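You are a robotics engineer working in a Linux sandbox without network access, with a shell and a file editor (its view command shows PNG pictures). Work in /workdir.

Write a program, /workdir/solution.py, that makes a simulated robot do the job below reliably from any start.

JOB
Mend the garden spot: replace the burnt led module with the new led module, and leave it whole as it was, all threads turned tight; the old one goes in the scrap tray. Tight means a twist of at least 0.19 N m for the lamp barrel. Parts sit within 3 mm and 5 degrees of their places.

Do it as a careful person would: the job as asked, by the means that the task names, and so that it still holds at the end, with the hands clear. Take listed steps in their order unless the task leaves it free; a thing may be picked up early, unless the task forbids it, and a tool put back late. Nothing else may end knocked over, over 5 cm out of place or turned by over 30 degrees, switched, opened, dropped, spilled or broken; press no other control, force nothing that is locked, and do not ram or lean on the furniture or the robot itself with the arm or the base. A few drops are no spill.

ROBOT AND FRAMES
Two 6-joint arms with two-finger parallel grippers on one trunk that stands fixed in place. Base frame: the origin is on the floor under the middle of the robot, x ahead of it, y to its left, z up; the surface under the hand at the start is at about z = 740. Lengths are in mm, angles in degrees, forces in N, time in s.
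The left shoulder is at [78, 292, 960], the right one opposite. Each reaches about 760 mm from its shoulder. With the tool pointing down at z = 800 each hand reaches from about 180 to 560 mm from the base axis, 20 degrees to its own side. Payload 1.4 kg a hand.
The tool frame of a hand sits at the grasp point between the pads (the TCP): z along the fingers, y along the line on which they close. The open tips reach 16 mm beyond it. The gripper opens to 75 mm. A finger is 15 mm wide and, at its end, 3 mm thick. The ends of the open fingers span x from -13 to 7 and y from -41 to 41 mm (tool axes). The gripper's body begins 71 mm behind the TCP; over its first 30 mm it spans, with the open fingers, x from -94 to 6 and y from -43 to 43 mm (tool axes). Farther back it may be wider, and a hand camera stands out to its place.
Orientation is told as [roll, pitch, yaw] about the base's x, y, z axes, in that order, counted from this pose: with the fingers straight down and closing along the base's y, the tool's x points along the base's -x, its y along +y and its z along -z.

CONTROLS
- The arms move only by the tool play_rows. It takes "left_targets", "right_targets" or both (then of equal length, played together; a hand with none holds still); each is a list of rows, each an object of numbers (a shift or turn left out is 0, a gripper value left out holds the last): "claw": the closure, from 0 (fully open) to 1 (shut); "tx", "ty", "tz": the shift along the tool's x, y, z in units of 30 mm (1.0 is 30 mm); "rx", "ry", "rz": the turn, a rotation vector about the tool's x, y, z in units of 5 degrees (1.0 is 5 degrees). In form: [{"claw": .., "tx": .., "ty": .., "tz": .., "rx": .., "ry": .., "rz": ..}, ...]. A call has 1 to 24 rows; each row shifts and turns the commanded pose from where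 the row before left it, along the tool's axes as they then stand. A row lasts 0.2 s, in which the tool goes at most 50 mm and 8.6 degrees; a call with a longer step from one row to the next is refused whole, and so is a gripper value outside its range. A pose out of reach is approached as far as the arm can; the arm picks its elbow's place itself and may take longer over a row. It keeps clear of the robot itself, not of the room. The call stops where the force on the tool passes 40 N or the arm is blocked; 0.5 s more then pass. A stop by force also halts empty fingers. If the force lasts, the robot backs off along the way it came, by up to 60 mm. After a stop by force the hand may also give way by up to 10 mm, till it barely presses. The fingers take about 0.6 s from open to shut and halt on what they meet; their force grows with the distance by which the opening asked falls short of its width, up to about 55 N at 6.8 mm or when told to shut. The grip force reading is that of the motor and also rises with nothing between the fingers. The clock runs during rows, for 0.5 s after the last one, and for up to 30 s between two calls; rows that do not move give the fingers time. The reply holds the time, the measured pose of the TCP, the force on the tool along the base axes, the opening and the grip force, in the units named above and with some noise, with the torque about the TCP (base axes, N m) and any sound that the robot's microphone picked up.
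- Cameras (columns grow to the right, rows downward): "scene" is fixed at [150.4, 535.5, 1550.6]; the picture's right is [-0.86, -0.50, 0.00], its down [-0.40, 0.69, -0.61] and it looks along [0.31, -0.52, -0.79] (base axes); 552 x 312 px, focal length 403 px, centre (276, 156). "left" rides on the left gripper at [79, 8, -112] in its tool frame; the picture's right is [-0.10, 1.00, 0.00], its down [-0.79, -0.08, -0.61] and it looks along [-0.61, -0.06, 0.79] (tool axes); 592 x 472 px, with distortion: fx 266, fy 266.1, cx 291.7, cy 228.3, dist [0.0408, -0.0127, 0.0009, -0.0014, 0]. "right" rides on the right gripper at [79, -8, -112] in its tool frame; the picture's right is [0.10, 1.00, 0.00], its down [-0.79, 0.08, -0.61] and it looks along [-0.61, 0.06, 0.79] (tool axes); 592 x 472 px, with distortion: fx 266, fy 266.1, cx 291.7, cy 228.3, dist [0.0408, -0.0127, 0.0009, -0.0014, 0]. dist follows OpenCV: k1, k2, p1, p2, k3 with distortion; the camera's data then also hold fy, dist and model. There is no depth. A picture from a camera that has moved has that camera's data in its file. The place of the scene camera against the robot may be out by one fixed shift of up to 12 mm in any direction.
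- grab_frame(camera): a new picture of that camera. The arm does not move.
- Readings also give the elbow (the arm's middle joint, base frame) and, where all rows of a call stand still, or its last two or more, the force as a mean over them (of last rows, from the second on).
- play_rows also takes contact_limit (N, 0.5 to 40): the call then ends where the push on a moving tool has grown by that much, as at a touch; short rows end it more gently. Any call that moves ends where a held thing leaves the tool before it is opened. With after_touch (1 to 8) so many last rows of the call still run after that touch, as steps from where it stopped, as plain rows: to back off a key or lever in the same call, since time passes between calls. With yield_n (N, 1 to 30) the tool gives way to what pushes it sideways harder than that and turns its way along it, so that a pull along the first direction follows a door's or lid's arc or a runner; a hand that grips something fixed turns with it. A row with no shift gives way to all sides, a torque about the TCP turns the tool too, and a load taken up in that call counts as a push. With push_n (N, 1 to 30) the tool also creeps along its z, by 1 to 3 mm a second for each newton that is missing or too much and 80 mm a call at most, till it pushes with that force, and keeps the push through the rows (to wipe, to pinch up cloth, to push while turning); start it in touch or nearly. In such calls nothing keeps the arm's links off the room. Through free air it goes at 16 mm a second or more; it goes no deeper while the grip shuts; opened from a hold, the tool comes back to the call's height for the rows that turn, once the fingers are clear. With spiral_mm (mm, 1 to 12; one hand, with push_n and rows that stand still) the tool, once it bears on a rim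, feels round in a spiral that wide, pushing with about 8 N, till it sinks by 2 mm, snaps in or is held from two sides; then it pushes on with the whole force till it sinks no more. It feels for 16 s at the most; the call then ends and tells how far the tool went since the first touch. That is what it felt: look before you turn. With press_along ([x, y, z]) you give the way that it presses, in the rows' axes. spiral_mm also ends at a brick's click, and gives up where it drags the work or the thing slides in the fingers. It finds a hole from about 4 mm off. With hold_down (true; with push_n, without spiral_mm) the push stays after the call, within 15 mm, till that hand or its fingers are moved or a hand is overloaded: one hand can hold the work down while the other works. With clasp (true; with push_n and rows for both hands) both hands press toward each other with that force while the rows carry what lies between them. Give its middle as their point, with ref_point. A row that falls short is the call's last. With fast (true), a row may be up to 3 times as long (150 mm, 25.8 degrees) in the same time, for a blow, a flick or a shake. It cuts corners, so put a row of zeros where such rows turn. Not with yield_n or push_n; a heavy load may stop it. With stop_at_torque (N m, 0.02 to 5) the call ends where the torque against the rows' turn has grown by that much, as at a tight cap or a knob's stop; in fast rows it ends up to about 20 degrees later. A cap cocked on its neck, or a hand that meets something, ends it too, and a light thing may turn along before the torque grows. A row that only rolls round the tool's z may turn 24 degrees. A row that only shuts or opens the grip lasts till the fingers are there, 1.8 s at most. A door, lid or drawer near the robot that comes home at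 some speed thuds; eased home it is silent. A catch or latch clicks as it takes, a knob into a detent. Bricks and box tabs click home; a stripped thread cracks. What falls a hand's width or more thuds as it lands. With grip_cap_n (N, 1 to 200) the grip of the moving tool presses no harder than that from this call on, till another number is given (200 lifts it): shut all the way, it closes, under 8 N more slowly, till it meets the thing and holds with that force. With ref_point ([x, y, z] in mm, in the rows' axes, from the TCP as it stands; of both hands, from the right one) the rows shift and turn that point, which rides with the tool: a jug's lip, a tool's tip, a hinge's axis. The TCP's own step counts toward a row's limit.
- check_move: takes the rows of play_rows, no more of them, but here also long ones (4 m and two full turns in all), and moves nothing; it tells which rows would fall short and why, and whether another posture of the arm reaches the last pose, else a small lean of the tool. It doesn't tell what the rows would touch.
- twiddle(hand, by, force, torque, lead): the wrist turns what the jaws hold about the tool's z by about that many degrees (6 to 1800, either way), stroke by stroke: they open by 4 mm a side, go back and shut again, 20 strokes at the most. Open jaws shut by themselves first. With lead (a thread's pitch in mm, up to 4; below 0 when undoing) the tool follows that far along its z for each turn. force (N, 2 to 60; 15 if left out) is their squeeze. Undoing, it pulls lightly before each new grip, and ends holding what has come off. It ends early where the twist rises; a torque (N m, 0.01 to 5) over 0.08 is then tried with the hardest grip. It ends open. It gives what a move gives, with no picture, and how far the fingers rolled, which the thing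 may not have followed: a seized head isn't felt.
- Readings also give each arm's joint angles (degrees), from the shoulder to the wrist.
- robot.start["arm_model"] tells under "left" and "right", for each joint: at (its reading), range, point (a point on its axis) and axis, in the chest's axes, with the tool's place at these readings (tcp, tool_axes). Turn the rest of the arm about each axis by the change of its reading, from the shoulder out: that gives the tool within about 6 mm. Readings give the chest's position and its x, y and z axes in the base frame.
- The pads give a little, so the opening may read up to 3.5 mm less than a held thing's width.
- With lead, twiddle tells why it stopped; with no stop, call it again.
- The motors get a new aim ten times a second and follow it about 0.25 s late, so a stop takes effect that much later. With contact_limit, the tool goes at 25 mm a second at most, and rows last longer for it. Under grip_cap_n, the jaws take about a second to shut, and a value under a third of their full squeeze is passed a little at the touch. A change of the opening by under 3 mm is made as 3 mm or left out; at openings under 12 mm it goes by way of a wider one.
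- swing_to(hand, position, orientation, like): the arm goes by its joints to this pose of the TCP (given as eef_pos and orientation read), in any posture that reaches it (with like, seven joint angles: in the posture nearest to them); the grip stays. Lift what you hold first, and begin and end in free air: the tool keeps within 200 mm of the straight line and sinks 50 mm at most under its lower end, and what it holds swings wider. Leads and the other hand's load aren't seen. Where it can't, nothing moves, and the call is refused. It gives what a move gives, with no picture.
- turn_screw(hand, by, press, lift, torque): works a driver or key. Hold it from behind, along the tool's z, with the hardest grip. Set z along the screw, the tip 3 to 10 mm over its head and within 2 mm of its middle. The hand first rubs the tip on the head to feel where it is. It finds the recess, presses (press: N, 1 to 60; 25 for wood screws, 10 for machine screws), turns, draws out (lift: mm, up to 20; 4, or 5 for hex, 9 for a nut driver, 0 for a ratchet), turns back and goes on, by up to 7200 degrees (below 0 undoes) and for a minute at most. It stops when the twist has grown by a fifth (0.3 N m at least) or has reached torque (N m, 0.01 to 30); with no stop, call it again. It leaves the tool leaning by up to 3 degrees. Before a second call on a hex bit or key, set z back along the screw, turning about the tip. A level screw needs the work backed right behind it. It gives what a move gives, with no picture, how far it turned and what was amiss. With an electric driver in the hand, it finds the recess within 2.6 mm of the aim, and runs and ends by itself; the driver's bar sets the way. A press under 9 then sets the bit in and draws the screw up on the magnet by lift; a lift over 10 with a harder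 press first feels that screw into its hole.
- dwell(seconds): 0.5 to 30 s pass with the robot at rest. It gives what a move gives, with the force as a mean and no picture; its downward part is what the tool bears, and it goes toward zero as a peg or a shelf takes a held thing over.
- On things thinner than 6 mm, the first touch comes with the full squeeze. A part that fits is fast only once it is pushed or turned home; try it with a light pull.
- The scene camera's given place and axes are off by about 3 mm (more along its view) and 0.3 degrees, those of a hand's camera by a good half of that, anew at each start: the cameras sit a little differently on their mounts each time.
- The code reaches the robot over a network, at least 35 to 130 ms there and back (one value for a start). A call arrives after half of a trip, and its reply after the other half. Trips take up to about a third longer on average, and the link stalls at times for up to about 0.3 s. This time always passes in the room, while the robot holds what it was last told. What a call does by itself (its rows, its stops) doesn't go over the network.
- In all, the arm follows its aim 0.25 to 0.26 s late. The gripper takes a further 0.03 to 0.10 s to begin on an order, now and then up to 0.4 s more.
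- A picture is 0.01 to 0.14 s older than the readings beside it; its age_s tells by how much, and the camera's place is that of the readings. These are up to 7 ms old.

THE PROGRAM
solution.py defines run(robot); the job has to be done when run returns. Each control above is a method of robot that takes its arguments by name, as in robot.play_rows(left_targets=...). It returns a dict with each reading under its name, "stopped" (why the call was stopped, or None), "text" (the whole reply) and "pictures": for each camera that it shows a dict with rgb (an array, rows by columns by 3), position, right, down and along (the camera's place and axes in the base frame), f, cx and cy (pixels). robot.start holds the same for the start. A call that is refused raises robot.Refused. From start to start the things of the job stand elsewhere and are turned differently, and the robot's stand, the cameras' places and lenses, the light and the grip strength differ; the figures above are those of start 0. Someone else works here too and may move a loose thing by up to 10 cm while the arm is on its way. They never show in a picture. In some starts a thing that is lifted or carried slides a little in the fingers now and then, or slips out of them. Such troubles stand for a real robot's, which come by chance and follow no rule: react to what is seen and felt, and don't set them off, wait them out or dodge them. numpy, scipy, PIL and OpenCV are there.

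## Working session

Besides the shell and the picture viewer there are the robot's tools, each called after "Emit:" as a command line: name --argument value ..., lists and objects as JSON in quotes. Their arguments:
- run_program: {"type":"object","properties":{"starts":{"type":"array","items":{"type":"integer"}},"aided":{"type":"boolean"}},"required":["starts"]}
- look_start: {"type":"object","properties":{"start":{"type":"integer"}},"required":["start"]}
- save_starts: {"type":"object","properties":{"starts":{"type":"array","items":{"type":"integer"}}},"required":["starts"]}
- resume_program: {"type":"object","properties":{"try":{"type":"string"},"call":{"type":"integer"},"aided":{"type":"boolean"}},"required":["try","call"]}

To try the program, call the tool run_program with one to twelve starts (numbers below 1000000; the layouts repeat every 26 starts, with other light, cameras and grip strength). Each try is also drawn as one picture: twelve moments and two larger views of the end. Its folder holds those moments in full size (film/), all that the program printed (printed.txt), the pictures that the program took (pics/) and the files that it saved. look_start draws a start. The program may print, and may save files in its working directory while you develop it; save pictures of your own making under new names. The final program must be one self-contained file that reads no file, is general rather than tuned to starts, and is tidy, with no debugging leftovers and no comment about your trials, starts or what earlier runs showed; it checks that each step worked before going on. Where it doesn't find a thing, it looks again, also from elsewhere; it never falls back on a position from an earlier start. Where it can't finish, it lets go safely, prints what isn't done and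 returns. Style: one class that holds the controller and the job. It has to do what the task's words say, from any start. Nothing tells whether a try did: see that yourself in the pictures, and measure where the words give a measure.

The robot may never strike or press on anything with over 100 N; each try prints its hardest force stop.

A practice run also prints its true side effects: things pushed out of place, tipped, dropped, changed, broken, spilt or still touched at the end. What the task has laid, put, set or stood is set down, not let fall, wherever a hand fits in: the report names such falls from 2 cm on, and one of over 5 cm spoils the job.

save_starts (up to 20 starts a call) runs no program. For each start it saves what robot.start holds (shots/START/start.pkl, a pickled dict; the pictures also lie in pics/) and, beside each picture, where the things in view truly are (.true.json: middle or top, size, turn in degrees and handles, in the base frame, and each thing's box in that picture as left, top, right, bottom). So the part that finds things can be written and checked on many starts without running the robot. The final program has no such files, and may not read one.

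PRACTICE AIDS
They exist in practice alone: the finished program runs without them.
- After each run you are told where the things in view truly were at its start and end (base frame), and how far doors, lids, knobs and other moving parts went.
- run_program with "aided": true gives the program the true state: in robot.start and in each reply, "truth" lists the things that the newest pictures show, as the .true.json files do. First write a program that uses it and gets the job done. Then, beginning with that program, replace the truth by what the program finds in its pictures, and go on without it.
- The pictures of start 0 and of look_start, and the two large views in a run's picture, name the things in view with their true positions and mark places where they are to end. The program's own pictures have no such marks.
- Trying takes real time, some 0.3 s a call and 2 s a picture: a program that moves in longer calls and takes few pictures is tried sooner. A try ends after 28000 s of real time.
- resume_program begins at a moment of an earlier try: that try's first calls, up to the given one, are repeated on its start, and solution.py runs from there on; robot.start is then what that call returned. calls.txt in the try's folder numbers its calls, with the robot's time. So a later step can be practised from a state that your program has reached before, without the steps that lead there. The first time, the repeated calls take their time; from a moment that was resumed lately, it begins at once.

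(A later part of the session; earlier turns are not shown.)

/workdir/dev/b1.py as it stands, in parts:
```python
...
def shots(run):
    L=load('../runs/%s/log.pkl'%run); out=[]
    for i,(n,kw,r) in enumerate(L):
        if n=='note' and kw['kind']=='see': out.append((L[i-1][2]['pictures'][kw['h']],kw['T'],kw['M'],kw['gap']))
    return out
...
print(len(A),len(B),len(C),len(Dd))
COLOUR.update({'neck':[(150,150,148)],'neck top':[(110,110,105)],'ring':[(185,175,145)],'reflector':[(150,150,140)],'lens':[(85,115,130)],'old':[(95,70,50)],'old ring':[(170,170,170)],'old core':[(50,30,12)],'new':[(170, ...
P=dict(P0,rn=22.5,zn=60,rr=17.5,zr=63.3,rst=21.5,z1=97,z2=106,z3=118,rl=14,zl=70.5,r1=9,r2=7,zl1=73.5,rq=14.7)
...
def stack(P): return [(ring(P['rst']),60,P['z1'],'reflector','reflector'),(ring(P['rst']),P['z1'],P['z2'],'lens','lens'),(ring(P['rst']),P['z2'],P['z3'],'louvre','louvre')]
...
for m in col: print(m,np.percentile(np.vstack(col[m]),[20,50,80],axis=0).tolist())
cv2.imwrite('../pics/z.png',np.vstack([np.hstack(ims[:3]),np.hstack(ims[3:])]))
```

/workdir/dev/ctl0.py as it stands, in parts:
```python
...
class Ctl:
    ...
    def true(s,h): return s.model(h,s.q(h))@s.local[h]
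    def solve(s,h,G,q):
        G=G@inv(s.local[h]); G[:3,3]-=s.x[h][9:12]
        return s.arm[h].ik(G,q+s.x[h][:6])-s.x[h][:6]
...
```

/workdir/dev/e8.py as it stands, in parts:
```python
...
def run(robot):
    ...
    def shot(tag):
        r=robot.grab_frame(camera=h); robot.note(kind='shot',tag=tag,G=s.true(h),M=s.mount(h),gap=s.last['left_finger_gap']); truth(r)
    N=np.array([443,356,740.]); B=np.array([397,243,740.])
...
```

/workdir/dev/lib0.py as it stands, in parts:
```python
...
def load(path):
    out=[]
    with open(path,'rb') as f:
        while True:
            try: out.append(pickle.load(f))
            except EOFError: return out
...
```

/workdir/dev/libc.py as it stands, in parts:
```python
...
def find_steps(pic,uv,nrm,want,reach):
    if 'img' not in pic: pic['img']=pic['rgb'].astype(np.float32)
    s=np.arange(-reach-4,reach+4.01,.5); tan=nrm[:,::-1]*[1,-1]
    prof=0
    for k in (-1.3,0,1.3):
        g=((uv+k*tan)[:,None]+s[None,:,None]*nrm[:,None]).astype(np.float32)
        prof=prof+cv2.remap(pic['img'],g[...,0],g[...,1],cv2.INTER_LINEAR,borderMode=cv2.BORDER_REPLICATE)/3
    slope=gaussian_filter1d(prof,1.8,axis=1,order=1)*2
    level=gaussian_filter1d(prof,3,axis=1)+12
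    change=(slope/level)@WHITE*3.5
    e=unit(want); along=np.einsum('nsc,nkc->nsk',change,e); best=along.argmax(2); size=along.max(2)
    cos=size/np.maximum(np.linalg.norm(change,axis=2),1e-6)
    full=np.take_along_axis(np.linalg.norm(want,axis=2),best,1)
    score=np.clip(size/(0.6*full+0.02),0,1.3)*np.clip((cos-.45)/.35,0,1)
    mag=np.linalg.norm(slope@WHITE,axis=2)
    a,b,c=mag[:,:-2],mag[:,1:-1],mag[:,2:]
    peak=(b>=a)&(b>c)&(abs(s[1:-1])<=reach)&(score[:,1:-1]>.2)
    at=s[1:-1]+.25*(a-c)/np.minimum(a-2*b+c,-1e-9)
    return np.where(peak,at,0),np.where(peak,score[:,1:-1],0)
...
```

View /workdir/pics/z.png

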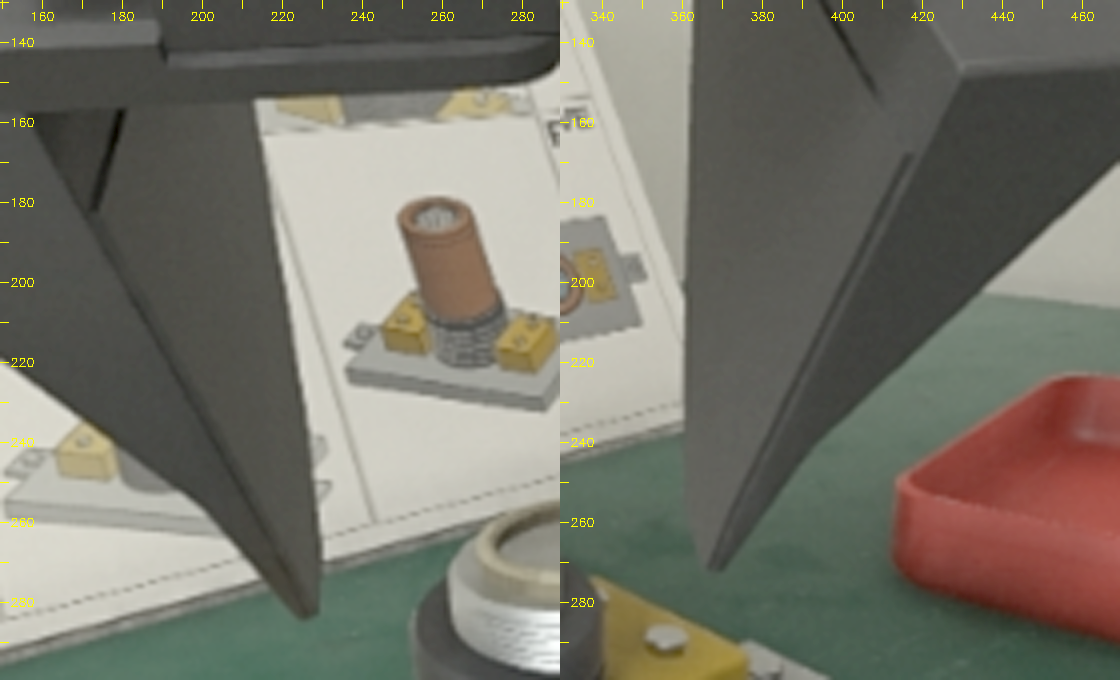

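```bash
cd /workdir/dev; cat > vision.py <<'E'
"""Mends the garden spot: barrel off, optics off, led swapped, optics on, barrel on and tight.

The hand cameras fit edge models of the parts. The clamped lamp base is the reference against
which each arm is calibrated. Lengths are in mm; heights of parts count from their feet.
"""
import cv2
import numpy as np
from numpy.linalg import inv, norm
from scipy.ndimage import gaussian_filter1d
from scipy.optimize import least_squares
from scipy.spatial import ConvexHull
from scipy.spatial.transform import Rotation

TABLE = 740.0
UP = np.array([0.0, 0.0, 1.0])
FINGERS_DOWN = np.diag([-1.0, 1.0, -1.0])


# ---------------------------------------------------------------- geometry

def pose(position=(0, 0, 0), turn=(0, 0, 0)):
    """Homogeneous transform from a position and a rotation vector in degrees."""
    result = np.eye(4)
    result[:3, :3] = Rotation.from_rotvec(turn, degrees=True).as_matrix()
    result[:3, 3] = position
    return result


def frame(position, axes):
    """Homogeneous transform from a position and three axes."""
    return pose(position, Rotation.from_matrix(np.transpose(axes)).as_rotvec(degrees=True))


def difference(to, start):
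    """Shift and turn, along the outer axes, that lead from one pose to another."""
    turn = Rotation.from_matrix(to[:3, :3] @ start[:3, :3].T).as_rotvec(degrees=True)
    return np.r_[to[:3, 3] - start[:3, 3], turn]


def displaced(start, change):
    """The pose after a shift and a turn about its own origin, along the outer axes."""
    result = pose(start[:3, 3] + change[:3], change[3:])
    result[:3, :3] = result[:3, :3] @ start[:3, :3]
    return result


def apply(transform, points):
    return points @ transform[:3, :3].T + transform[:3, 3]


def unit(vectors):
    return vectors / np.maximum(norm(vectors, axis=-1, keepdims=True), 1e-12)


# ---------------------------------------------------------------- what things look like

COLOURS = {
    'ground': [(35, 75, 58), (170, 170, 158)], 'mat': [(35, 75, 58)], 'hand': [(55, 55, 53)],
    'floor': [(35, 75, 58), (170, 145, 50), (150, 45, 38)],
    'steel': [(125, 125, 120)], 'screw': [(145, 145, 140)], 'clamp': [(150, 122, 38)],
    'fins': [(45, 46, 45)], 'thread': [(150, 150, 148)], 'seat': [(100, 100, 93)],
    'ring': [(175, 167, 137)], 'copper rim': [(115, 75, 45)], 'copper': [(80, 60, 28)],
    'black': [(22, 23, 22)], 'reflector': [(165, 165, 152)], 'lens': [(100, 130, 142)],
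    'scorched': [(90, 68, 48)], 'white': [(170, 170, 162)], 'soot': [(50, 30, 12)],
    'phosphor': [(170, 145, 30)]}
MUTE_BRIGHTNESS = np.eye(3) - 0.2


def cylinder(radius, low, high, top, side=None, x=0.0, y=0.0):
    return np.array([x, y, radius]), low, high, top, side or top


def block(half_width, ends, low, high, top, side):
    near, far = sorted(ends)
    corners = [[half_width, near], [half_width, far], [-half_width, far], [-half_width, near]]
    return np.array(corners), low, high, top, side


BASE = [block(49.6, (-74.75, 74.75), 0, 11.9, 'steel', 'ground'), cylinder(29.8, 11.9, 50.3, 'fins'),
        cylinder(22.1, 50.3, 60.3, 'seat', 'thread'), cylinder(17.4, 60.3, 63.2, 'ring'),
        *[block(21.05, (30.5 * s, 57.5 * s), 11.9, 30.3, 'clamp', 'clamp') for s in (-1, 1)],
        *[block(12, (74.75 * s, 97 * s), 0, 4, 'steel', 'ground') for s in (-1, 1)],
        *[cylinder(3.5, 30.3, 33.7, 'screw', x=x, y=y) for x in (-11, 11) for y in (-46.2, 46.2)]]
SHAPES = {
    'barrel': [cylinder(26.8, 0, 40, 'copper'), cylinder(27.3, 40, 68.5, 'copper'),
               cylinder(26.7, 68, 70, 'copper rim'), cylinder(18.3, 69.9, 70.05, 'black')],
    'optics': [cylinder(21.45, 0, 37, 'reflector'), cylinder(21.45, 37, 46, 'lens'),
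               cylinder(21.45, 46, 58, 'black')],
    'burnt led': [cylinder(14, 0, 10, 'scorched'), cylinder(9, 13.8, 14, 'white'),
                  cylinder(6.9, 13.9, 14.05, 'soot')],
    'new led': [cylinder(14, 0, 10, 'white'), cylinder(9, 13.8, 14, 'white'),
                cylinder(7, 13.9, 14.05, 'phosphor')]}
FINGER_OUTLINE = np.array([[-34, 0, -25], [-14, 0, 0], [-5, 0, 15], [6, 0, 15],
                           [6, 2.5, 15], [6, 6, -5], [6, 18, -35]], float)


def hand_hulls(gap):
    """Plane equations of convex pieces that enclose the hand, in the tool frame."""
    inner = gap / 2
    pieces = [[(x, s * (inner + y), z) for x, y, z in
               [(7, -0.5, 16), (-7, -0.5, 17), (7, 4, 15), (7, 0, -70), (-72, 0, -70), (7, 28, -62),
                (-60, 20, -70)]] for s in (-1, 1)]
    pieces.append([(x, y, z) for x in (-90, 9) for y in (-70, 70) for z in (-170, -62)])
    return [ConvexHull(np.array(piece, float)).equations for piece in pieces]


# ---------------------------------------------------------------- ray casting

def project(view, points):
    """Pixels of points given in the base frame."""
    seen = apply(inv(view['camera']), points)
    x, y = np.moveaxis(seen[..., :2] / np.maximum(seen[..., 2:], 1), -1, 0)
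    k1, k2, p1, p2, k3 = view['dist']
    r = np.minimum(x * x + y * y, 3)
    gain = 1 + r * (k1 + r * (k2 + r * k3))
    return np.stack([view['f'] * (x * gain + 2 * p1 * x * y + p2 * (r + 2 * x * x)) + view['cx'],
                     view['fy'] * (y * gain + p1 * (r + 2 * y * y) + 2 * p2 * x * y) + view['cy']], -1)


def in_picture(view, pixels):
    return ((pixels > 5) & (pixels < np.array(view['rgb'].shape[1::-1]) - 6)).all(-1)


def sample(image, pixels):
    pixels = pixels.astype(np.float32)
    return cv2.remap(image, pixels[..., 0], pixels[..., 1], cv2.INTER_LINEAR,
                     borderMode=cv2.BORDER_REPLICATE)


def hit_planes(origin, rays, planes):
    """Where rays enter and leave the space behind all planes."""
    slope = rays @ planes[:, :3].T
    reach = -(planes @ np.r_[origin, 1]) / np.where(abs(slope) < 1e-9, 1e-9, slope)
    entering = slope <= -1e-9
    return np.where(entering, reach, -np.inf).max(1), np.where(entering, np.inf, reach).min(1)


def hit_prism(origin, rays, section, low, high):
    """Where rays meet an upright prism, and whether they do so on one of its ends."""
    end_in, end_out = hit_planes(origin, rays, np.array([[0, 0, 1, -high], [0, 0, -1, low]]))
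    if section.ndim == 1:
        offset = origin[:2] - section[:2]
        a, b = (rays[:, :2] ** 2).sum(1) + 1e-12, rays[:, :2] @ offset
        square = b * b - a * (offset @ offset - section[2] ** 2)
        root = np.sqrt(np.maximum(square, 0))
        side_in, side_out = np.where(square > 0, (-b - root) / a, np.inf), (root - b) / a
    else:
        normals = (np.roll(section, -1, 0) - section)[:, ::-1] * [1, -1]
        planes = np.c_[normals, np.zeros(len(section)), -(normals * section).sum(1)]
        side_in, side_out = hit_planes(origin, rays, planes)
    depth = np.maximum(end_in, side_in)
    return np.where((depth < np.minimum(end_out, side_out)) & (depth > 0), depth, np.inf), end_in > side_in


def cast(view, scene, rays, ground):
    """Depth, running number of the prism, and material at which each ray ends."""
    eye = view['camera'][:3, 3]
    depth, owner = np.full(len(rays), np.inf), np.full(len(rays), -1)
    material = np.full(len(rays), ground, object)
    prisms = [(place, prism) for place, shape in scene for prism in shape]
    for number, (place, (section, low, high, top, side)) in enumerate(prisms):
        reach, on_end = hit_prism(apply(inv(place), eye), rays @ place[:3, :3], section, low, high)
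        nearer = reach < depth
        depth[nearer], owner[nearer] = reach[nearer], number
        material[nearer & on_end], material[nearer & ~on_end] = top, side
    for planes in view['hulls']:
        enter, leave = hit_planes(eye, rays, planes)
        nearer = (enter > 0) & (enter < np.minimum(leave, depth))
        depth[nearer], owner[nearer], material[nearer] = enter[nearer], -1, 'hand'
    return depth, owner, material


def along_line(corners, step):
    """Points and tangents spread over a polyline, leaving out its corners."""
    rows = [[*(a + share * (b - a)), *unit(b - a)] for a, b in zip(corners, corners[1:])
            for share in np.linspace(0, 1, max(1, int(norm(b - a) / step)) + 2)[1:-1]]
    return np.array(rows)


def contour(prism, eye, step):
    """Points and tangents on those edges of a prism that may show from the eye."""
    section, low, high = prism[:3]
    if section.ndim == 1:
        angles = np.linspace(0, 2 * np.pi, max(12, int(2 * np.pi * section[2] / step)), endpoint=False)
        cos, sin, zero = np.cos(angles), np.sin(angles), 0 * angles
        loop = np.c_[section[0] + section[2] * cos, section[1] + section[2] * sin, zero, -sin, cos, zero]
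        away = eye[:2] - section[:2]
        angles = np.arctan2(away[1], away[0]) + np.array([-1, 1]) * np.arccos(min(1, section[2] / norm(away)))
        posts = section[:2] + section[2] * np.c_[np.cos(angles), np.sin(angles)]
    else:
        loop, posts = along_line(np.pad(section[[0, 1, 2, 3, 0]], [(0, 0), (0, 1)]), step), section
    edges = [loop + [0, 0, z, 0, 0, 0] for z in ([high, low] if high - low > 1 else [high])]
    if high - low > 2 * step:
        edges += [along_line(np.array([[*post, low], [*post, high]]), step) for post in posts]
    return np.vstack(edges)


def contrast(first, second):
    """The changes of log colour that may be met when crossing from one material to another."""
    steps = [np.log(np.add(b, 12) / np.add(a, 12)) for a in COLOURS[first] for b in COLOURS[second]]
    return np.resize(np.array(steps) @ MUTE_BRIGHTNESS, (3, 3))


def visible_edges(view, scene, ground):
    """Points, tangents and contrasts of the edges that the first body of a scene shows."""
    place, shape = scene[0]
    eye = view['camera'][:3, 3]
    step = norm(eye - place[:3, 3]) / 80
    pieces = [contour(prism, apply(inv(place), eye), step) for prism in shape]
    prism_of = np.repeat(np.arange(len(shape)), [len(piece) for piece in pieces])
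    points, tangents = np.hsplit(np.vstack(pieces), 2)
    rays = apply(place, points) - eye
    pixel = unit(np.cross(rays, tangents @ place[:3, :3].T)) * norm(rays, axis=1)[:, None] / view['f']
    fan = np.vstack([rays + k * pixel for k in (0, -0.3, 0.3, -2.2, 2.2)])
    depth, owner, material = (result.reshape(5, -1) for result in cast(view, scene, fan, ground))
    keep = ((depth[0] > 1 - 1 / norm(rays, axis=1)) & (owner[1:3] == prism_of).any(0)
            & (material[1] != material[2]) & (material[1:3] == material[3:5]).all(0))
    pairs = list(zip(material[1, keep], material[2, keep]))
    table = {pair: contrast(*pair) for pair in set(pairs)}
    return points[keep], tangents[keep], np.array([table[pair] for pair in pairs]).reshape(-1, 3, 3)


def finger_edges(gap):
    """Points, tangents and contrasts of the fingers' outlines, in the tool frame."""
    outline = FINGER_OUTLINE + [0, gap / 2, 0]
    edges = np.vstack([along_line(outline, 1.5), along_line(outline[::-1] * [1, -1, 1], 1.5)])
    contrasts = np.array([contrast('hand', other)[0] for other in ('mat', 'steel', 'clamp')])
    return edges[:, :3], edges[:, 3:], np.tile(contrasts, (len(edges), 1, 1))


# ---------------------------------------------------------------- fitting models to pictures

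def likeness(changes, contrasts):
    """How well measured changes of log colour (edge, sample, rgb) match the expected ones."""
    along = np.einsum('nsc,nkc->nsk', changes, unit(contrasts))
    full = np.take_along_axis(norm(contrasts, axis=2), along.argmax(2), 1)
    size = along.max(2)
    aligned = size / np.maximum(norm(changes, axis=2), 1e-6)
    return np.clip(size / (0.6 * full + 0.02), 0, 1.2) * np.clip((aligned - 0.45) / 0.35, 0, 1)


def edge_normals(view, place, points, tangents):
    """Pixels of edge points and the directions, in the picture, in which contrasts are counted."""
    world = apply(place, points)
    pixels = project(view, world)
    along = unit(project(view, world + 0.1 * tangents @ place[:3, :3].T) - pixels)
    return pixels, along[:, ::-1] * [-1, 1]


def colour_steps(view, pixels, normals, contrasts, reach):
    """Offsets along the normals at which the colour steps as expected, and their scores."""
    offsets = np.arange(-reach - 4, reach + 4.01, 0.5)
    lines = pixels[:, None] + offsets[:, None] * normals[:, None]
    along = (normals[:, ::-1] * [1, -1])[:, None]
    profile = np.mean([sample(view['rgb'], lines + k * along) for k in (-1.3, 0, 1.3)], 0)
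    slope = 2 * gaussian_filter1d(profile, 1.8, axis=1, order=1)
    level = gaussian_filter1d(profile, 3, axis=1) + 12
    score = likeness(3.5 * (slope / level) @ MUTE_BRIGHTNESS, contrasts)[:, 1:-1]
    strength = norm(slope @ MUTE_BRIGHTNESS, axis=2)
    before, here, after = strength[:, :-2], strength[:, 1:-1], strength[:, 2:]
    peak = (here >= before) & (here > after) & (abs(offsets[1:-1]) <= reach) & (score > 0.2)
    exact = offsets[1:-1] + 0.25 * (before - after) / np.minimum(before - 2 * here + after, -1e-9)
    return np.where(peak, exact, 0), np.where(peak, score, 0)


def fit(view, edges_at, guess, spread, reaches):
    """Moves a model onto the picture's edges, held to the guess by the spread (mm and degrees).

    Returns the pose, the number of edge points that agree and their share of the visible ones.
    """
    prior = np.diag(1 / np.square(spread))
    change = np.zeros(6)
    for reach in reaches:
        place = displaced(guess, change)
        points, tangents, contrasts = edges_at(place)
        pixels, normals = edge_normals(view, place, points, tangents)
        shown = in_picture(view, pixels)
        if shown.sum() < 15:
            return guess, 0, 0.0
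        points, contrasts, pixels, normals = points[shown], contrasts[shown], pixels[shown], normals[shown]
        offsets, scores = colour_steps(view, pixels, normals, contrasts, reach)
        nudged = [project(view, apply(displaced(guess, change + small), points)) for small in 0.01 * np.eye(6)]
        jacobian = 100 * ((np.array(nudged) - pixels) * normals).sum(2).T
        step = np.zeros(6)
        for width in np.geomspace(reach / 2, max(0.6, reach / 8), 8):
            support = scores * np.exp(-0.5 * ((offsets - (jacobian @ step)[:, None]) / width) ** 2)
            target, support = offsets[np.arange(len(points)), support.argmax(1)], support.max(1)
            weighted = jacobian.T * support / (support + 0.15) / (1 + width) ** 2
            step = np.linalg.solve(weighted @ jacobian + prior, weighted @ target - prior @ change)
        change += step
    agree = (support > 0.05) & (abs(target - jacobian @ step) < 1.2)
    return displaced(guess, change), int(agree.sum()), float(agree.mean())


def fit_shape(view, shape, guess, spread, reaches, others=(), ground='ground'):
    return fit(view, lambda place: visible_edges(view, [(place, shape), *others], ground),
               guess, spread, reaches)


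def scan(view, shape, centre, radius, ground='ground', count=5):
    """The likeliest places of an upright round shape on the level through a centre."""
    eye = view['camera'][:3, 3]
    height = eye[2] - centre[2]
    model = pose([eye[0] + 0.7 * height, eye[1], centre[2]])
    points, tangents, contrasts = visible_edges(dict(view, hulls=[]), [(model, shape)], ground)
    sideways = unit(np.cross(apply(model, points) - eye, tangents)) * height / 100
    steps = np.arange(-radius, radius + 1, height / 90)
    places = (centre + np.stack(np.meshgrid(steps, steps, [0]), -1)).reshape(-1, 3)
    places = places[in_picture(view, project(view, places))][:32000]
    if not len(places):
        return []
    ahead = unit((places - eye) * [1, 1, 0])
    axes = np.stack([ahead, np.cross(UP, ahead), np.broadcast_to(UP, ahead.shape)], 1)
    image = np.log(cv2.GaussianBlur(view['rgb'], (0, 0), 1) + 12) @ MUTE_BRIGHTNESS.astype(np.float32)
    first, second = (sample(image, project(view, np.einsum('nk,pkc->npc', points + s * sideways, axes) + places))
                     for s in (-1, 1))
    score = likeness(second - first, contrasts).mean(0)
    best = []
    for _ in range(count):
        best.append(places[score.argmax()])
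        score[norm(places - best[-1], axis=1) < 20] = -1
    return best


def plan_view(view, points):
    """Which of a grid of points look green, red and yellow."""
    pixels = project(view, points)
    red, green, blue = np.moveaxis(sample(cv2.GaussianBlur(view['rgb'], (0, 0), 1), pixels) + 5, -1, 0)
    shown = in_picture(view, pixels)
    return {'green': shown & (green > 1.22 * red) & (green > blue),
            'red': shown & (red > 1.9 * green) & (green < 1.4 * blue),
            'yellow': shown & (green > 1.9 * blue) & (red > green) & (red < 1.5 * green)}
E
cat > b2.py <<'E'
from vision import *
import pickle,json,glob,time,sys
np.set_printoptions(precision=2,suppress=True,linewidth=200)
def readpose(r,h):
    T=np.eye(4); T[:3,:3]=Rotation.from_euler('xyz',r[h+'_orientation'],degrees=True).as_matrix()@FINGERS_DOWN; T[:3,3]=r[h+'_eef_pos']; return T
def mkview(p,G,gap,camera=None):
    v=dict(p); v['rgb']=p['rgb'].astype(np.float32); v['camera']=frame(p['position'],[p['right'],p['down'],p['along']]) if camera is None else camera
    v['hulls']=[E@inv(G) for E in hand_hulls(gap)]; return v
def draw(view,items,s=3,crop=None):
    im=cv2.resize((255*(view['rgb'][...,::-1]/255.)**.7).astype(np.uint8),None,fx=s,fy=s,interpolation=cv2.INTER_CUBIC)
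    for X in items:
        for u,v in project(view,X): cv2.circle(im,(int((u+.5)*s),int((v+.5)*s)),1,(255,255,0),-1)
    im=im[::-1,::-1]
    return im[crop[1]*s:crop[3]*s,crop[0]*s:crop[2]*s] if crop else im
def starts():
    for n in range(26):
        st=pickle.load(open('/workdir/shots/%d/start.pkl'%n,'rb')); tr={}
        for f in glob.glob('/workdir/shots/%d/pics/*.true.json'%n):
            d=json.load(open(f))
            for t in (d if isinstance(d,list) else d['things']):
                if 'centre' in t: tr[t['name']]=t
        yield n,st,tr
E
cat > b3.py <<'E'
from b2 import *
import vision
V=[]
for n,st,tr in starts():
    for h in ('left','right'):
        G=readpose(st,h); v=mkview(st['pictures'][h],G,75); v['camera']=inv(G)@v['camera']; V.append((v,st[h+'_finger_gap']))
def edges(gap):
    X,Tn,C=finger_edges(gap); return X,Tn,C
free=[(0,0),(1,0),(2,0),(3,2),(4,1),(5,1),(5,2),(6,1)]
Ts=[np.eye(4)]*len(V); F=vision.FINGER_OUTLINE
for it,reach in enumerate((8,5,3,3,3)):
    rows=[];rhs=[];n=len(free)
    for k,(v,gap) in enumerate(V):
        X,Tn,C=edges(gap); px,nr=edge_normals(v,Ts[k],X,Tn); at,sc=colour_steps(v,px,nr,C,reach)
        w=sc*np.exp(-.5*(at/(reach/2))**2); z=at[np.arange(len(X)),w.argmax(1)]; w=w.max(1); w=np.sqrt(w/(w+.15)/(1+(z/(reach/4))**2))
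        J=np.zeros((len(X),n+3*len(V)))
        for a,ij in enumerate(free):
            F[ij]+=1e-7; 
            if ij==(3,2): F[4,2]+=1e-7;F[2,2]+=1e-7
            X2=edges(gap)[0]; F[ij]-=1e-7
            if ij==(3,2): F[4,2]-=1e-7;F[2,2]-=1e-7
            J[:,a]=((project(v,apply(Ts[k],X2))-px)*nr).sum(1)/1e-7 if len(X2)==len(X) else 0
        for a in range(3): J[:,n+3*k+a]=((project(v,apply(Ts[k],X)+np.eye(3)[a]*1e-4)-px)*nr).sum(1)/1e-4
        rows.append(J*w[:,None]); rhs.append(z*w)
    J=np.vstack(rows);z=np.concatenate(rhs); cur=np.r_[np.zeros(n),np.ravel([T[:3,3] for T in Ts])]
    Pm=np.diag(np.r_[np.full(n,.01),np.full(3*len(V),.3)]); 
    for a in range(3): m=np.zeros(len(cur)); m[n+a::3]=1; Pm+=np.outer(m,m)*100
    x=np.linalg.solve(J.T@J+Pm,J.T@z-Pm@cur)
    for a,ij in enumerate(free): F[ij]+=x[a]
    F[4,2]=F[2,2]=F[3,2]
    Ts=[pose(T[:3,3]+x[n+3*k:][:3]) for k,T in enumerate(Ts)]; print(np.std(z),np.mean(np.abs(z)>0),F.round(2).tolist())
t=np.array([T[:3,3] for T in Ts]); print(t.std(0),abs(t).max(0),t[::2].mean(0),t[1::2].mean(0))
for k in range(0,12): v,gap=V[k]; T,n,sh=fit(v,lambda T:edges(gap),np.eye(4),[2,2,2,.01,.01,.01],(8,4,3)); print(T[:3,3],t[k],n,round(sh,2))
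cv2.imwrite('../pics/z.png',np.vstack([draw(V[k][0],[apply(Ts[k],edges(V[k][1])[0])],4,(150,200,450,295)) for k in (6,9)]))
E
python b3.py
```

```text
0.8395688051538018 0.5005197505197505 [[-36.46, 0.0, -25.0], [-17.11, 0.0, 0.0], [-4.89, 0.0, 15.02], [6.0, 0.0, 15.02], [6.0, 2.3, 15.02], [6.0, 5.57, -4.43], [6.0, 18.61, -35.0]]
0.4327206002992445 0.4153593117408907 [[-35.51, 0.0, -25.0], [-17.95, 0.0, 0.0], [-5.0, 0.0, 15.05], [6.0, 0.0, 15.05], [6.0, 2.34, 15.05], [6.0, 5.85, -5.92], [6.0, 18.48, -35.0]]
0.23507977938733934 0.3452682186234818 [[-34.35, 0.0, -25.0], [-18.42, 0.0, 0.0], [-5.11, 0.0, 15.12], [6.0, 0.0, 15.12], [6.0, 2.44, 15.12], [6.0, 6.3, -7.52], [6.0, 18.23, -35.0]]
0.22004009443998138 0.34186590436590436 [[-33.93, 0.0, -25.0], [-18.73, 0.0, 0.0], [-5.16, 0.0, 15.25], [6.0, 0.0, 15.25], [6.0, 2.5, 15.25], [6.0, 6.72, -8.99], [6.0, 17.99, -35.0]]
0.20845887359436946 0.34173596673596673 [[-33.68, 0.0, -25.0], [-18.86, 0.0, 0.0], [-5.15, 0.0, 15.35], [6.0, 0.0, 15.35], [6.0, 2.6, 15.35], [6.0, 7.03, -9.95], [6.0, 17.79, -35.0]]
[1.61 0.96 1.8 ] [4.26 2.39 4.2 ] [-0.37 -0.17  0.35] [ 0.37  0.17 -0.35]
[-4.46 -0.31 -0.56] [-2.64 -0.47  0.46] 22 0.15
[ 2.23 -0.25 -1.12] [ 2.28 -0.22 -1.19] 63 0.42
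[-4.22  0.44 -1.46] [-3.34 -0.23  0.05] 23 0.15
[ 0.22 -0.66  0.89] [ 0.24 -0.67  1.04] 77 0.51
[-3.84 -0.4   0.91] [-2.34 -1.19  3.62] 25 0.17
[-1.07  1.95  4.16] [-1.12  1.1   2.01] 54 0.36
[-4.11  0.33  0.65] [-1.95  0.1   2.83] 37 0.25
[ 3.81 -2.39 -2.32] [0.48 0.7  0.01] 73 0.49
[-0.64 -2.96  0.56] [ 0.85 -0.94  0.41] 24 0.16
[-2.09  1.41 -0.49] [-1.85  1.05  2.03] 70 0.47
[1.07 0.97 0.76] [1.26 1.08 0.53] 22 0.15
[-1.29  0.06 -0.18] [-1.23  0.07 -0.25] 11 0.07
```

View /workdir/pics/z.png

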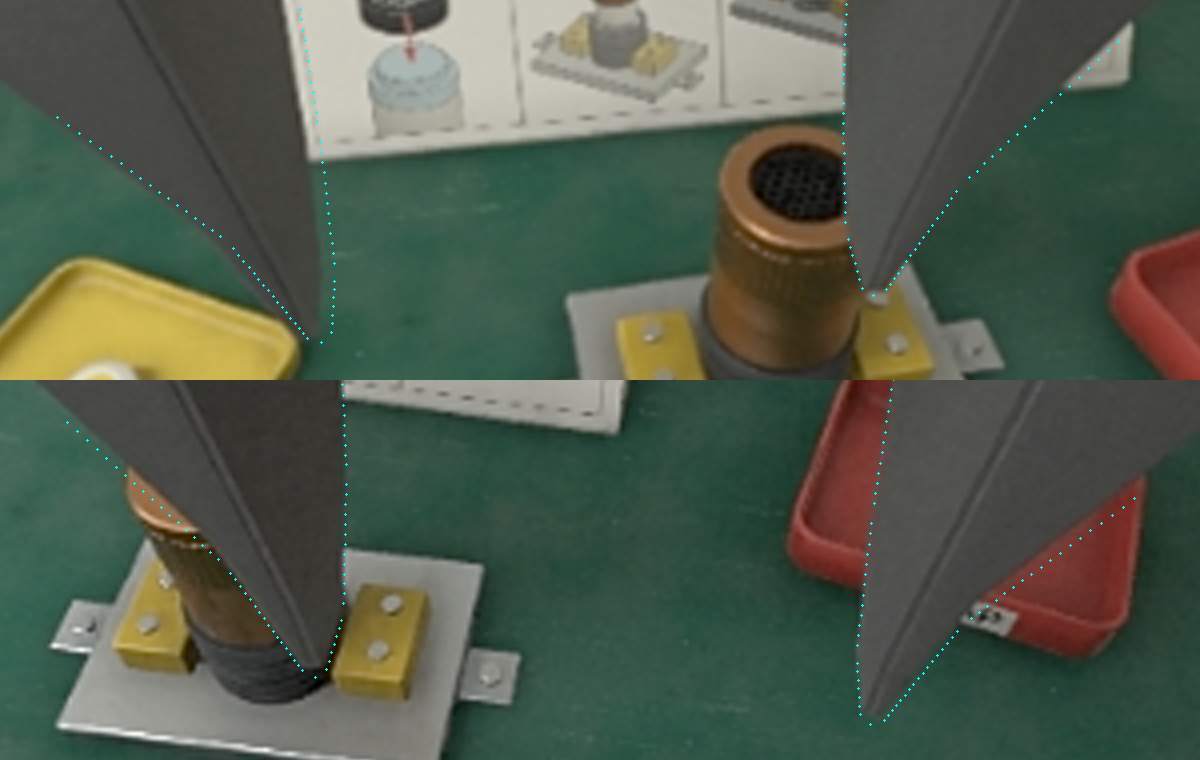

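```bash
cd /workdir/dev; python - <<'E'
s=open('vision.py').read()
s=s.replace("contrast('hand', other)[0] for other in","contrast(other, 'hand')[0] for other in")
s=s.replace("[[-34, 0, -25], [-14, 0, 0], [-5, 0, 15], [6, 0, 15],\n                           [6, 2.5, 15], [6, 6, -5], [6, 18, -35]]","[[-34, 0, -25], [-15, 0, 0], [-5, 0, 15], [6, 0, 15],\n                           [6, 2.5, 15], [6, 8, -10], [6, 19, -35]]")
open('vision.py','w').write(s)
E
python b3.py
```

```text
1.18219221554413 0.9723076923076923 [[-34.6, 0.0, -25.0], [-18.62, 0.0, 0.0], [-5.85, 0.0, 15.76], [6.0, 0.0, 15.76], [6.0, 2.77, 15.76], [6.0, 7.77, -10.41], [6.0, 17.91, -35.0]]
0.5085263010186116 0.9489345114345115 [[-34.67, 0.0, -25.0], [-19.11, 0.0, 0.0], [-5.71, 0.0, 16.14], [6.0, 0.0, 16.14], [6.0, 2.77, 16.14], [6.0, 7.67, -10.75], [6.0, 17.72, -35.0]]
0.29030778471758983 0.9125641025641026 [[-34.75, 0.0, -25.0], [-19.18, 0.0, 0.0], [-5.59, 0.0, 16.17], [6.0, 0.0, 16.17], [6.0, 2.76, 16.17], [6.0, 7.6, -10.79], [6.0, 17.67, -35.0]]
0.2689176785279001 0.9115637651821862 [[-34.78, 0.0, -25.0], [-19.21, 0.0, 0.0], [-5.56, 0.0, 16.19], [6.0, 0.0, 16.19], [6.0, 2.74, 16.19], [6.0, 7.58, -10.8], [6.0, 17.66, -35.0]]
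0.2629102939729336 0.9111842105263158 [[-34.8, 0.0, -25.0], [-19.25, 0.0, 0.0], [-5.57, 0.0, 16.2], [6.0, 0.0, 16.2], [6.0, 2.73, 16.2], [6.0, 7.57, -10.8], [6.0, 17.65, -35.0]]
[1.54 1.03 2.72] [ 3.78  2.31 10.32] [ 0.19 -0.31 -0.64] [-0.19  0.3   0.64]
[ 0.43  0.58 -2.32] [ 0.46  0.64 -2.42] 151 0.99
[ 2.5  -0.18 -2.35] [ 2.45 -0.06 -2.18] 119 0.78
[ 1.99  0.94 -2.56] [ 2.01  1.01 -2.7 ] 150 0.99
[ 1.98  0.13 -2.83] [ 1.97  0.21 -2.77] 142 0.93
[ 0.8   0.36 -1.2 ] [ 0.81  0.43 -1.27] 150 0.99
[-1.15  1.84  3.81] [-1.24  1.98  4.13] 137 0.9
[-0.28  1.22 -1.75] [-0.27  1.3  -1.8 ] 132 0.87
[ 3.44 -2.51 -2.83] [-3.78  1.8   9.78] 125 0.82
[ 0.79  0.7  -0.61] [ 0.79  0.77 -0.68] 145 0.95
[-2.59  1.14  0.14] [-1.29  1.29  2.51] 120 0.79
[-2.45 -0.34  3.1 ] [-2.47 -0.25  3.07] 148 0.97
[-1.18 -0.12 -0.99] [-1.2  -0.04 -0.92] 148 0.97
```

View /workdir/pics/z.png

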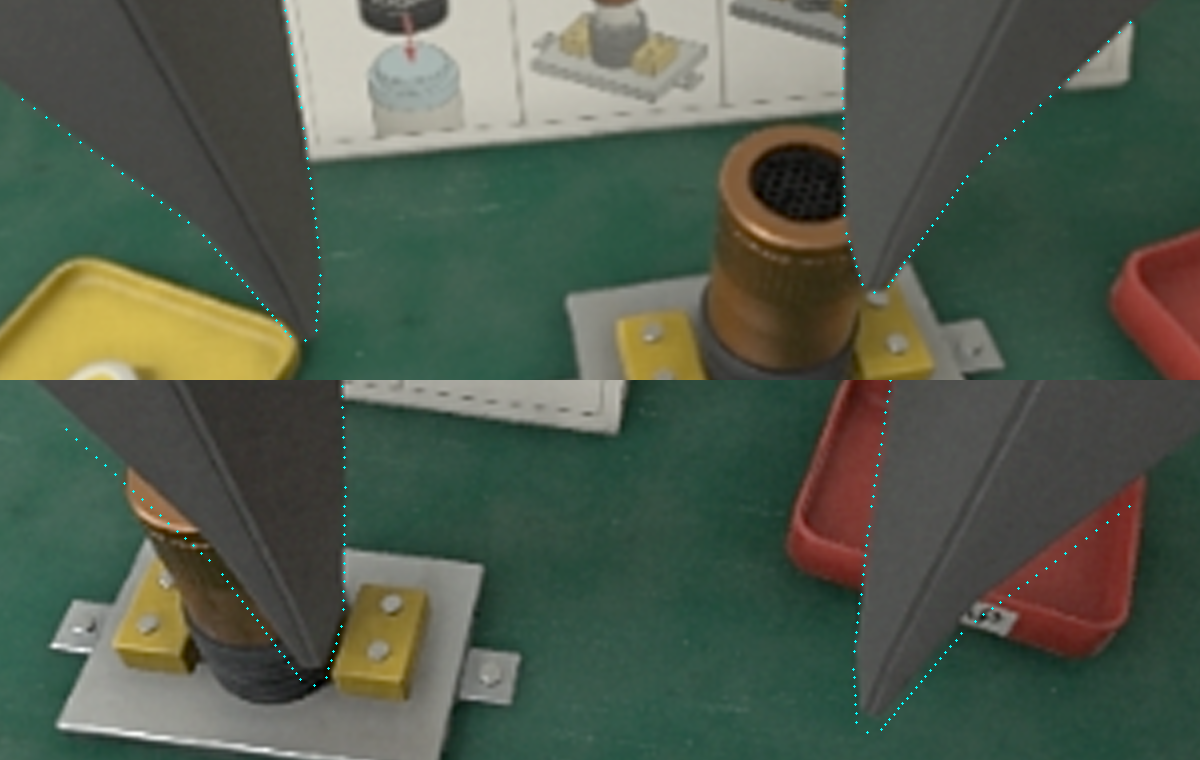

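```bash
cd /workdir/dev; sed -i 's/\[\[-34, 0, -25\], \[-15, 0, 0\], \[-5, 0, 15\], \[6, 0, 15\],/[[-34.8, 0, -25], [-19.2, 0, 0], [-5.6, 0, 16], [6, 0, 16],/; s/\[6, 2.5, 15\], \[6, 8, -10\], \[6, 19, -35\]\]/[6, 2.7, 16], [6, 7.6, -10.8], [6, 17.7, -35]]/' vision.py; cat > b4.py <<'E'
from b2 import *
for n,st,tr in starts():
    o=''
    for h in ('left','right'):
        G=readpose(st,h); v=mkview(st['pictures'][h],G,75); v['camera']=inv(G)@v['camera']; gap=st[h+'_finger_gap']
        T,k,sh=fit(v,lambda T:finger_edges(gap),np.eye(4),[4,4,4,.01,.01,.01],(20,10,5,3,3))
        T2,k2,sh2=fit(v,lambda T:finger_edges(gap),T,[4,4,4,3,3,3],(3,3))
        o+=' | %s %s %.2f %.2f %s'%(np.round(v['camera'][:3,3],1),T[:3,3],sh,sh2,difference(T2,np.eye(4)))
    print(n,o)
E
python b4.py
```

```text
0  | [  79.2    8.  -112.1] [ 0.42  0.58 -2.34] 0.99 0.99 [ 0.5   0.36 -2.43 -0.21  0.04 -0.46] | [  79.    -7.3 -112.2] [ 2.54 -0.19 -2.52] 0.79 0.79 [ 2.63  0.12 -2.57  0.48  0.01  0.66]
1  | [  78.6    8.1 -112.3] [ 2.    0.94 -2.61] 0.98 0.99 [ 2.02  0.96 -2.65 -0.05  0.02  0.01] | [  78.8   -7.6 -112.7] [ 1.98  0.12 -2.91] 0.95 0.94 [ 2.02  0.12 -3.    0.2  -0.    0.05]
2  | [  79.3    7.9 -111.9] [ 0.79  0.36 -1.18] 0.99 0.99 [ 0.86  0.22 -1.22 -0.26  0.12 -0.32] | [  79.    -6.8 -112.3] [-1.25  1.85  4.13] 0.91 0.91 [-1.18  2.29  4.07  0.47 -0.13  0.93]
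3  | [  78.8    7.8 -112.1] [-0.28  1.22 -1.8 ] 0.88 0.90 [-0.18  0.88 -1.97 -0.38  0.03 -0.71] | [  78.6   -7.4 -112.5] [ 3.45 -2.51 -2.92] 0.83 0.83 [ 3.43 -2.5  -2.98  0.06 -0.13  0.04]
4  | [  78.2    7.8 -112.2] [ 0.76  0.71 -0.57] 0.96 0.96 [ 0.76  0.62 -0.61 -0.21 -0.09 -0.21] | [  78.3   -7.9 -112.5] [-2.65  1.14  0.23] 0.78 0.79 [-2.49  1.49  0.05  0.55  0.1   0.77]
5  | [  79.1    8.  -112.2] [-2.54 -0.35  3.37] 0.98 0.97 [-2.56 -0.35  3.42  0.21  0.07  0.04] | [  79.3   -7.3 -112.3] [-1.21 -0.12 -0.94] 0.97 0.98 [-1.16  0.14 -0.99  0.15 -0.03  0.51]
6  | [  78.4    7.  -111.9] [-3.39  0.03  4.4 ] 0.97 0.97 [-3.42  0.01  4.49 -0.19 -0.03 -0.07] | [  78.5   -7.9 -112.3] [-1.07 -1.33  2.25] 0.83 0.83 [-1.06 -1.28  2.49 -0.1   0.3   0.  ]
7  | [  79.2    7.8 -112.2] [-0.81  1.03 -0.85] 0.86 0.86 [-0.74  0.74 -1.04 -0.23 -0.05 -0.57] | [  78.8   -7.4 -112.2] [ 1.81  0.77 -3.4 ] 0.91 0.91 [ 1.89  0.77 -3.43 -0.11  0.21 -0.05]
8  | [  79.4    7.9 -112.1] [ 3.64 -0.54 -1.11] 0.99 0.99 [ 3.63 -0.48 -1.13  0.09 -0.02  0.14] | [  79.2   -7.4 -112.3] [-0.06 -0.61  0.46] 0.99 0.99 [-0.   -0.55  0.45  0.12  0.17  0.14]
9  | [  78.9    8.1 -112.2] [ 0.23 -1.13 -1.49] 0.88 0.88 [ 0.16 -1.18 -1.55 -0.35 -0.51 -0.15] | [  78.6   -7.4 -112.4] [-1.91  0.13 -0.28] 0.94 0.93 [-1.83  0.34 -0.33  0.18  0.12  0.44]
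10  | [  78.7    7.7 -112. ] [ 2.82 -1.38 -1.22] 0.94 0.95 [ 2.99 -1.5  -1.22 -0.2   0.5  -0.25] | [  79.    -7.3 -112.4] [ 1.1   1.18 -2.48] 0.80 0.83 [ 1.01  0.88 -2.41 -0.33 -0.05 -0.6 ]
11  | [  79.1    7.4 -112.3] [ 1.54 -1.42 -2.17] 0.98 0.98 [ 1.57 -1.47 -2.22 -0.1   0.01 -0.12] | [  79.1   -8.  -112.3] [-0.36 -1.13 -2.19] 0.93 0.93 [-0.37 -1.17 -2.2  -0.16  0.04 -0.11]
12  | [  78.8    7.7 -112. ] [-0.28 -2.71 -1.35] 0.87 0.87 [-0.32 -2.89 -1.5  -0.22 -0.36 -0.39] | [  78.9   -7.3 -112.5] [-0.12 -1.78 -0.88] 0.81 0.80 [-0.07 -1.68 -0.96  0.45 -0.05  0.26]
13  | [  78.6    7.3 -111.8] [ 0.21 -1.16 -0.87] 0.91 0.91 [ 0.17 -1.24 -0.89 -0.29 -0.25 -0.22] | [  78.5   -8.2 -112.2] [-0.75 -1.52  1.2 ] 0.91 0.91 [-0.74 -1.45  1.22  0.07  0.04  0.14]
14  | [  78.8    7.4 -111.9] [-1.53 -1.9   0.28] 0.77 0.79 [-1.34 -2.59  0.11 -0.81 -0.02 -1.46] | [  78.7   -7.8 -112.2] [ 1.34 -1.77 -1.67] 0.99 0.99 [ 1.41 -1.67 -1.72  0.23  0.16  0.23]
15  | [  79.3    7.9 -112.1] [ 2.93 -1.42 -0.11] 0.91 0.90 [ 3.05 -1.6  -0.14 -0.41  0.24 -0.41] | [  79.2   -7.8 -112.4] [-0.1  -0.08  1.07] 0.95 0.95 [-0.04 -0.05  1.07  0.13  0.2   0.07]
16  | [  78.8    8.1 -112.4] [ 0.11 -0.49 -1.03] 0.91 0.90 [ 0.14 -0.5  -1.02 -0.35  0.06 -0.1 ] | [  78.4   -7.7 -112.4] [ 0.97 -0.48 -2.48] 0.77 0.77 [ 1.07 -0.27 -2.6   0.28  0.12  0.47]
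17  | [  79.     7.6 -112. ] [-0.71 -0.51  0.91] 0.97 0.97 [-0.64 -0.65  0.92  0.08  0.27 -0.25] | [  79.3   -8.3 -112.3] [ 0.06  0.02 -0.02] 0.93 0.92 [ 0.2   0.19 -0.02  0.37  0.38  0.39]
18  | [  79.2    7.1 -112. ] [-0.9  -1.96  0.09] 0.87 0.87 [-0.89 -2.31 -0.03 -0.31 -0.3  -0.73] | [  79.5   -8.1 -112.5] [0.32 1.88 0.61] 0.92 0.91 [ 0.42  1.84  0.65  0.02  0.37 -0.08]
19  | [  78.4    7.8 -112.4] [ 0.48 -0.81 -2.1 ] 0.95 0.96 [ 0.46 -0.94 -2.19 -0.21 -0.32 -0.27] | [  78.6   -7.9 -112.2] [-0.02  0.45 -3.11] 0.87 0.87 [ 0.13  0.79 -3.22  0.56  0.12  0.76]
20  | [  78.9    8.3 -112.2] [-1.47 -0.56 -1.4 ] 0.97 0.97 [-1.49 -0.45 -1.38  0.06 -0.01  0.23] | [  79.    -7.3 -112.3] [-0.32 -0.41  0.71] 0.90 0.89 [-0.23 -0.24  0.76  0.49  0.19  0.42]
21  | [  79.4    7.8 -112.1] [-0.95 -0.54  0.25] 0.83 0.82 [-1.01 -0.58  0.34 -0.33 -0.19 -0.17] | [  79.3   -7.4 -112.2] [-0.04  0.77 -0.54] 0.98 0.99 [ 0.06  1.09 -0.62  0.37  0.03  0.68]
22  | [  78.6    7.5 -112.3] [-0.47 -1.76 -2.05] 0.97 0.99 [-0.39 -2.01 -2.12 -0.14  0.03 -0.51] | [  78.8   -8.2 -112.4] [0.49 0.36 0.76] 0.95 0.95 [0.56 0.53 0.7  0.25 0.06 0.36]
23  | [  78.7    7.4 -112. ] [-0.94  0.96 -0.41] 0.96 0.96 [-0.9   0.85 -0.43 -0.32  0.05 -0.27] | [  78.7   -8.  -112.7] [-0.05  0.57  0.12] 0.75 0.75 [ 0.02  0.28  0.49 -0.4   0.67 -0.65]
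24  | [  79.     7.1 -111.9] [ 1.15 -0.32 -0.75] 0.89 0.91 [ 1.26 -0.64 -0.92 -0.07  0.04 -0.57] | [  79.1   -8.2 -112.2] [-0.02  0.74  1.18] 0.79 0.79 [ 0.03  0.74  1.24 -0.02  0.23 -0.02]
25  | [  78.5    7.6 -112.1] [-1.    0.04  2.28] 0.87 0.87 [-0.93 -0.26  2.15 -0.32 -0.06 -0.62] | [  79.1   -8.4 -111.9] [ 4.23 -2.04 -1.69] 0.82 0.82 [ 4.39 -1.85 -1.75  0.23  0.34  0.37]
```

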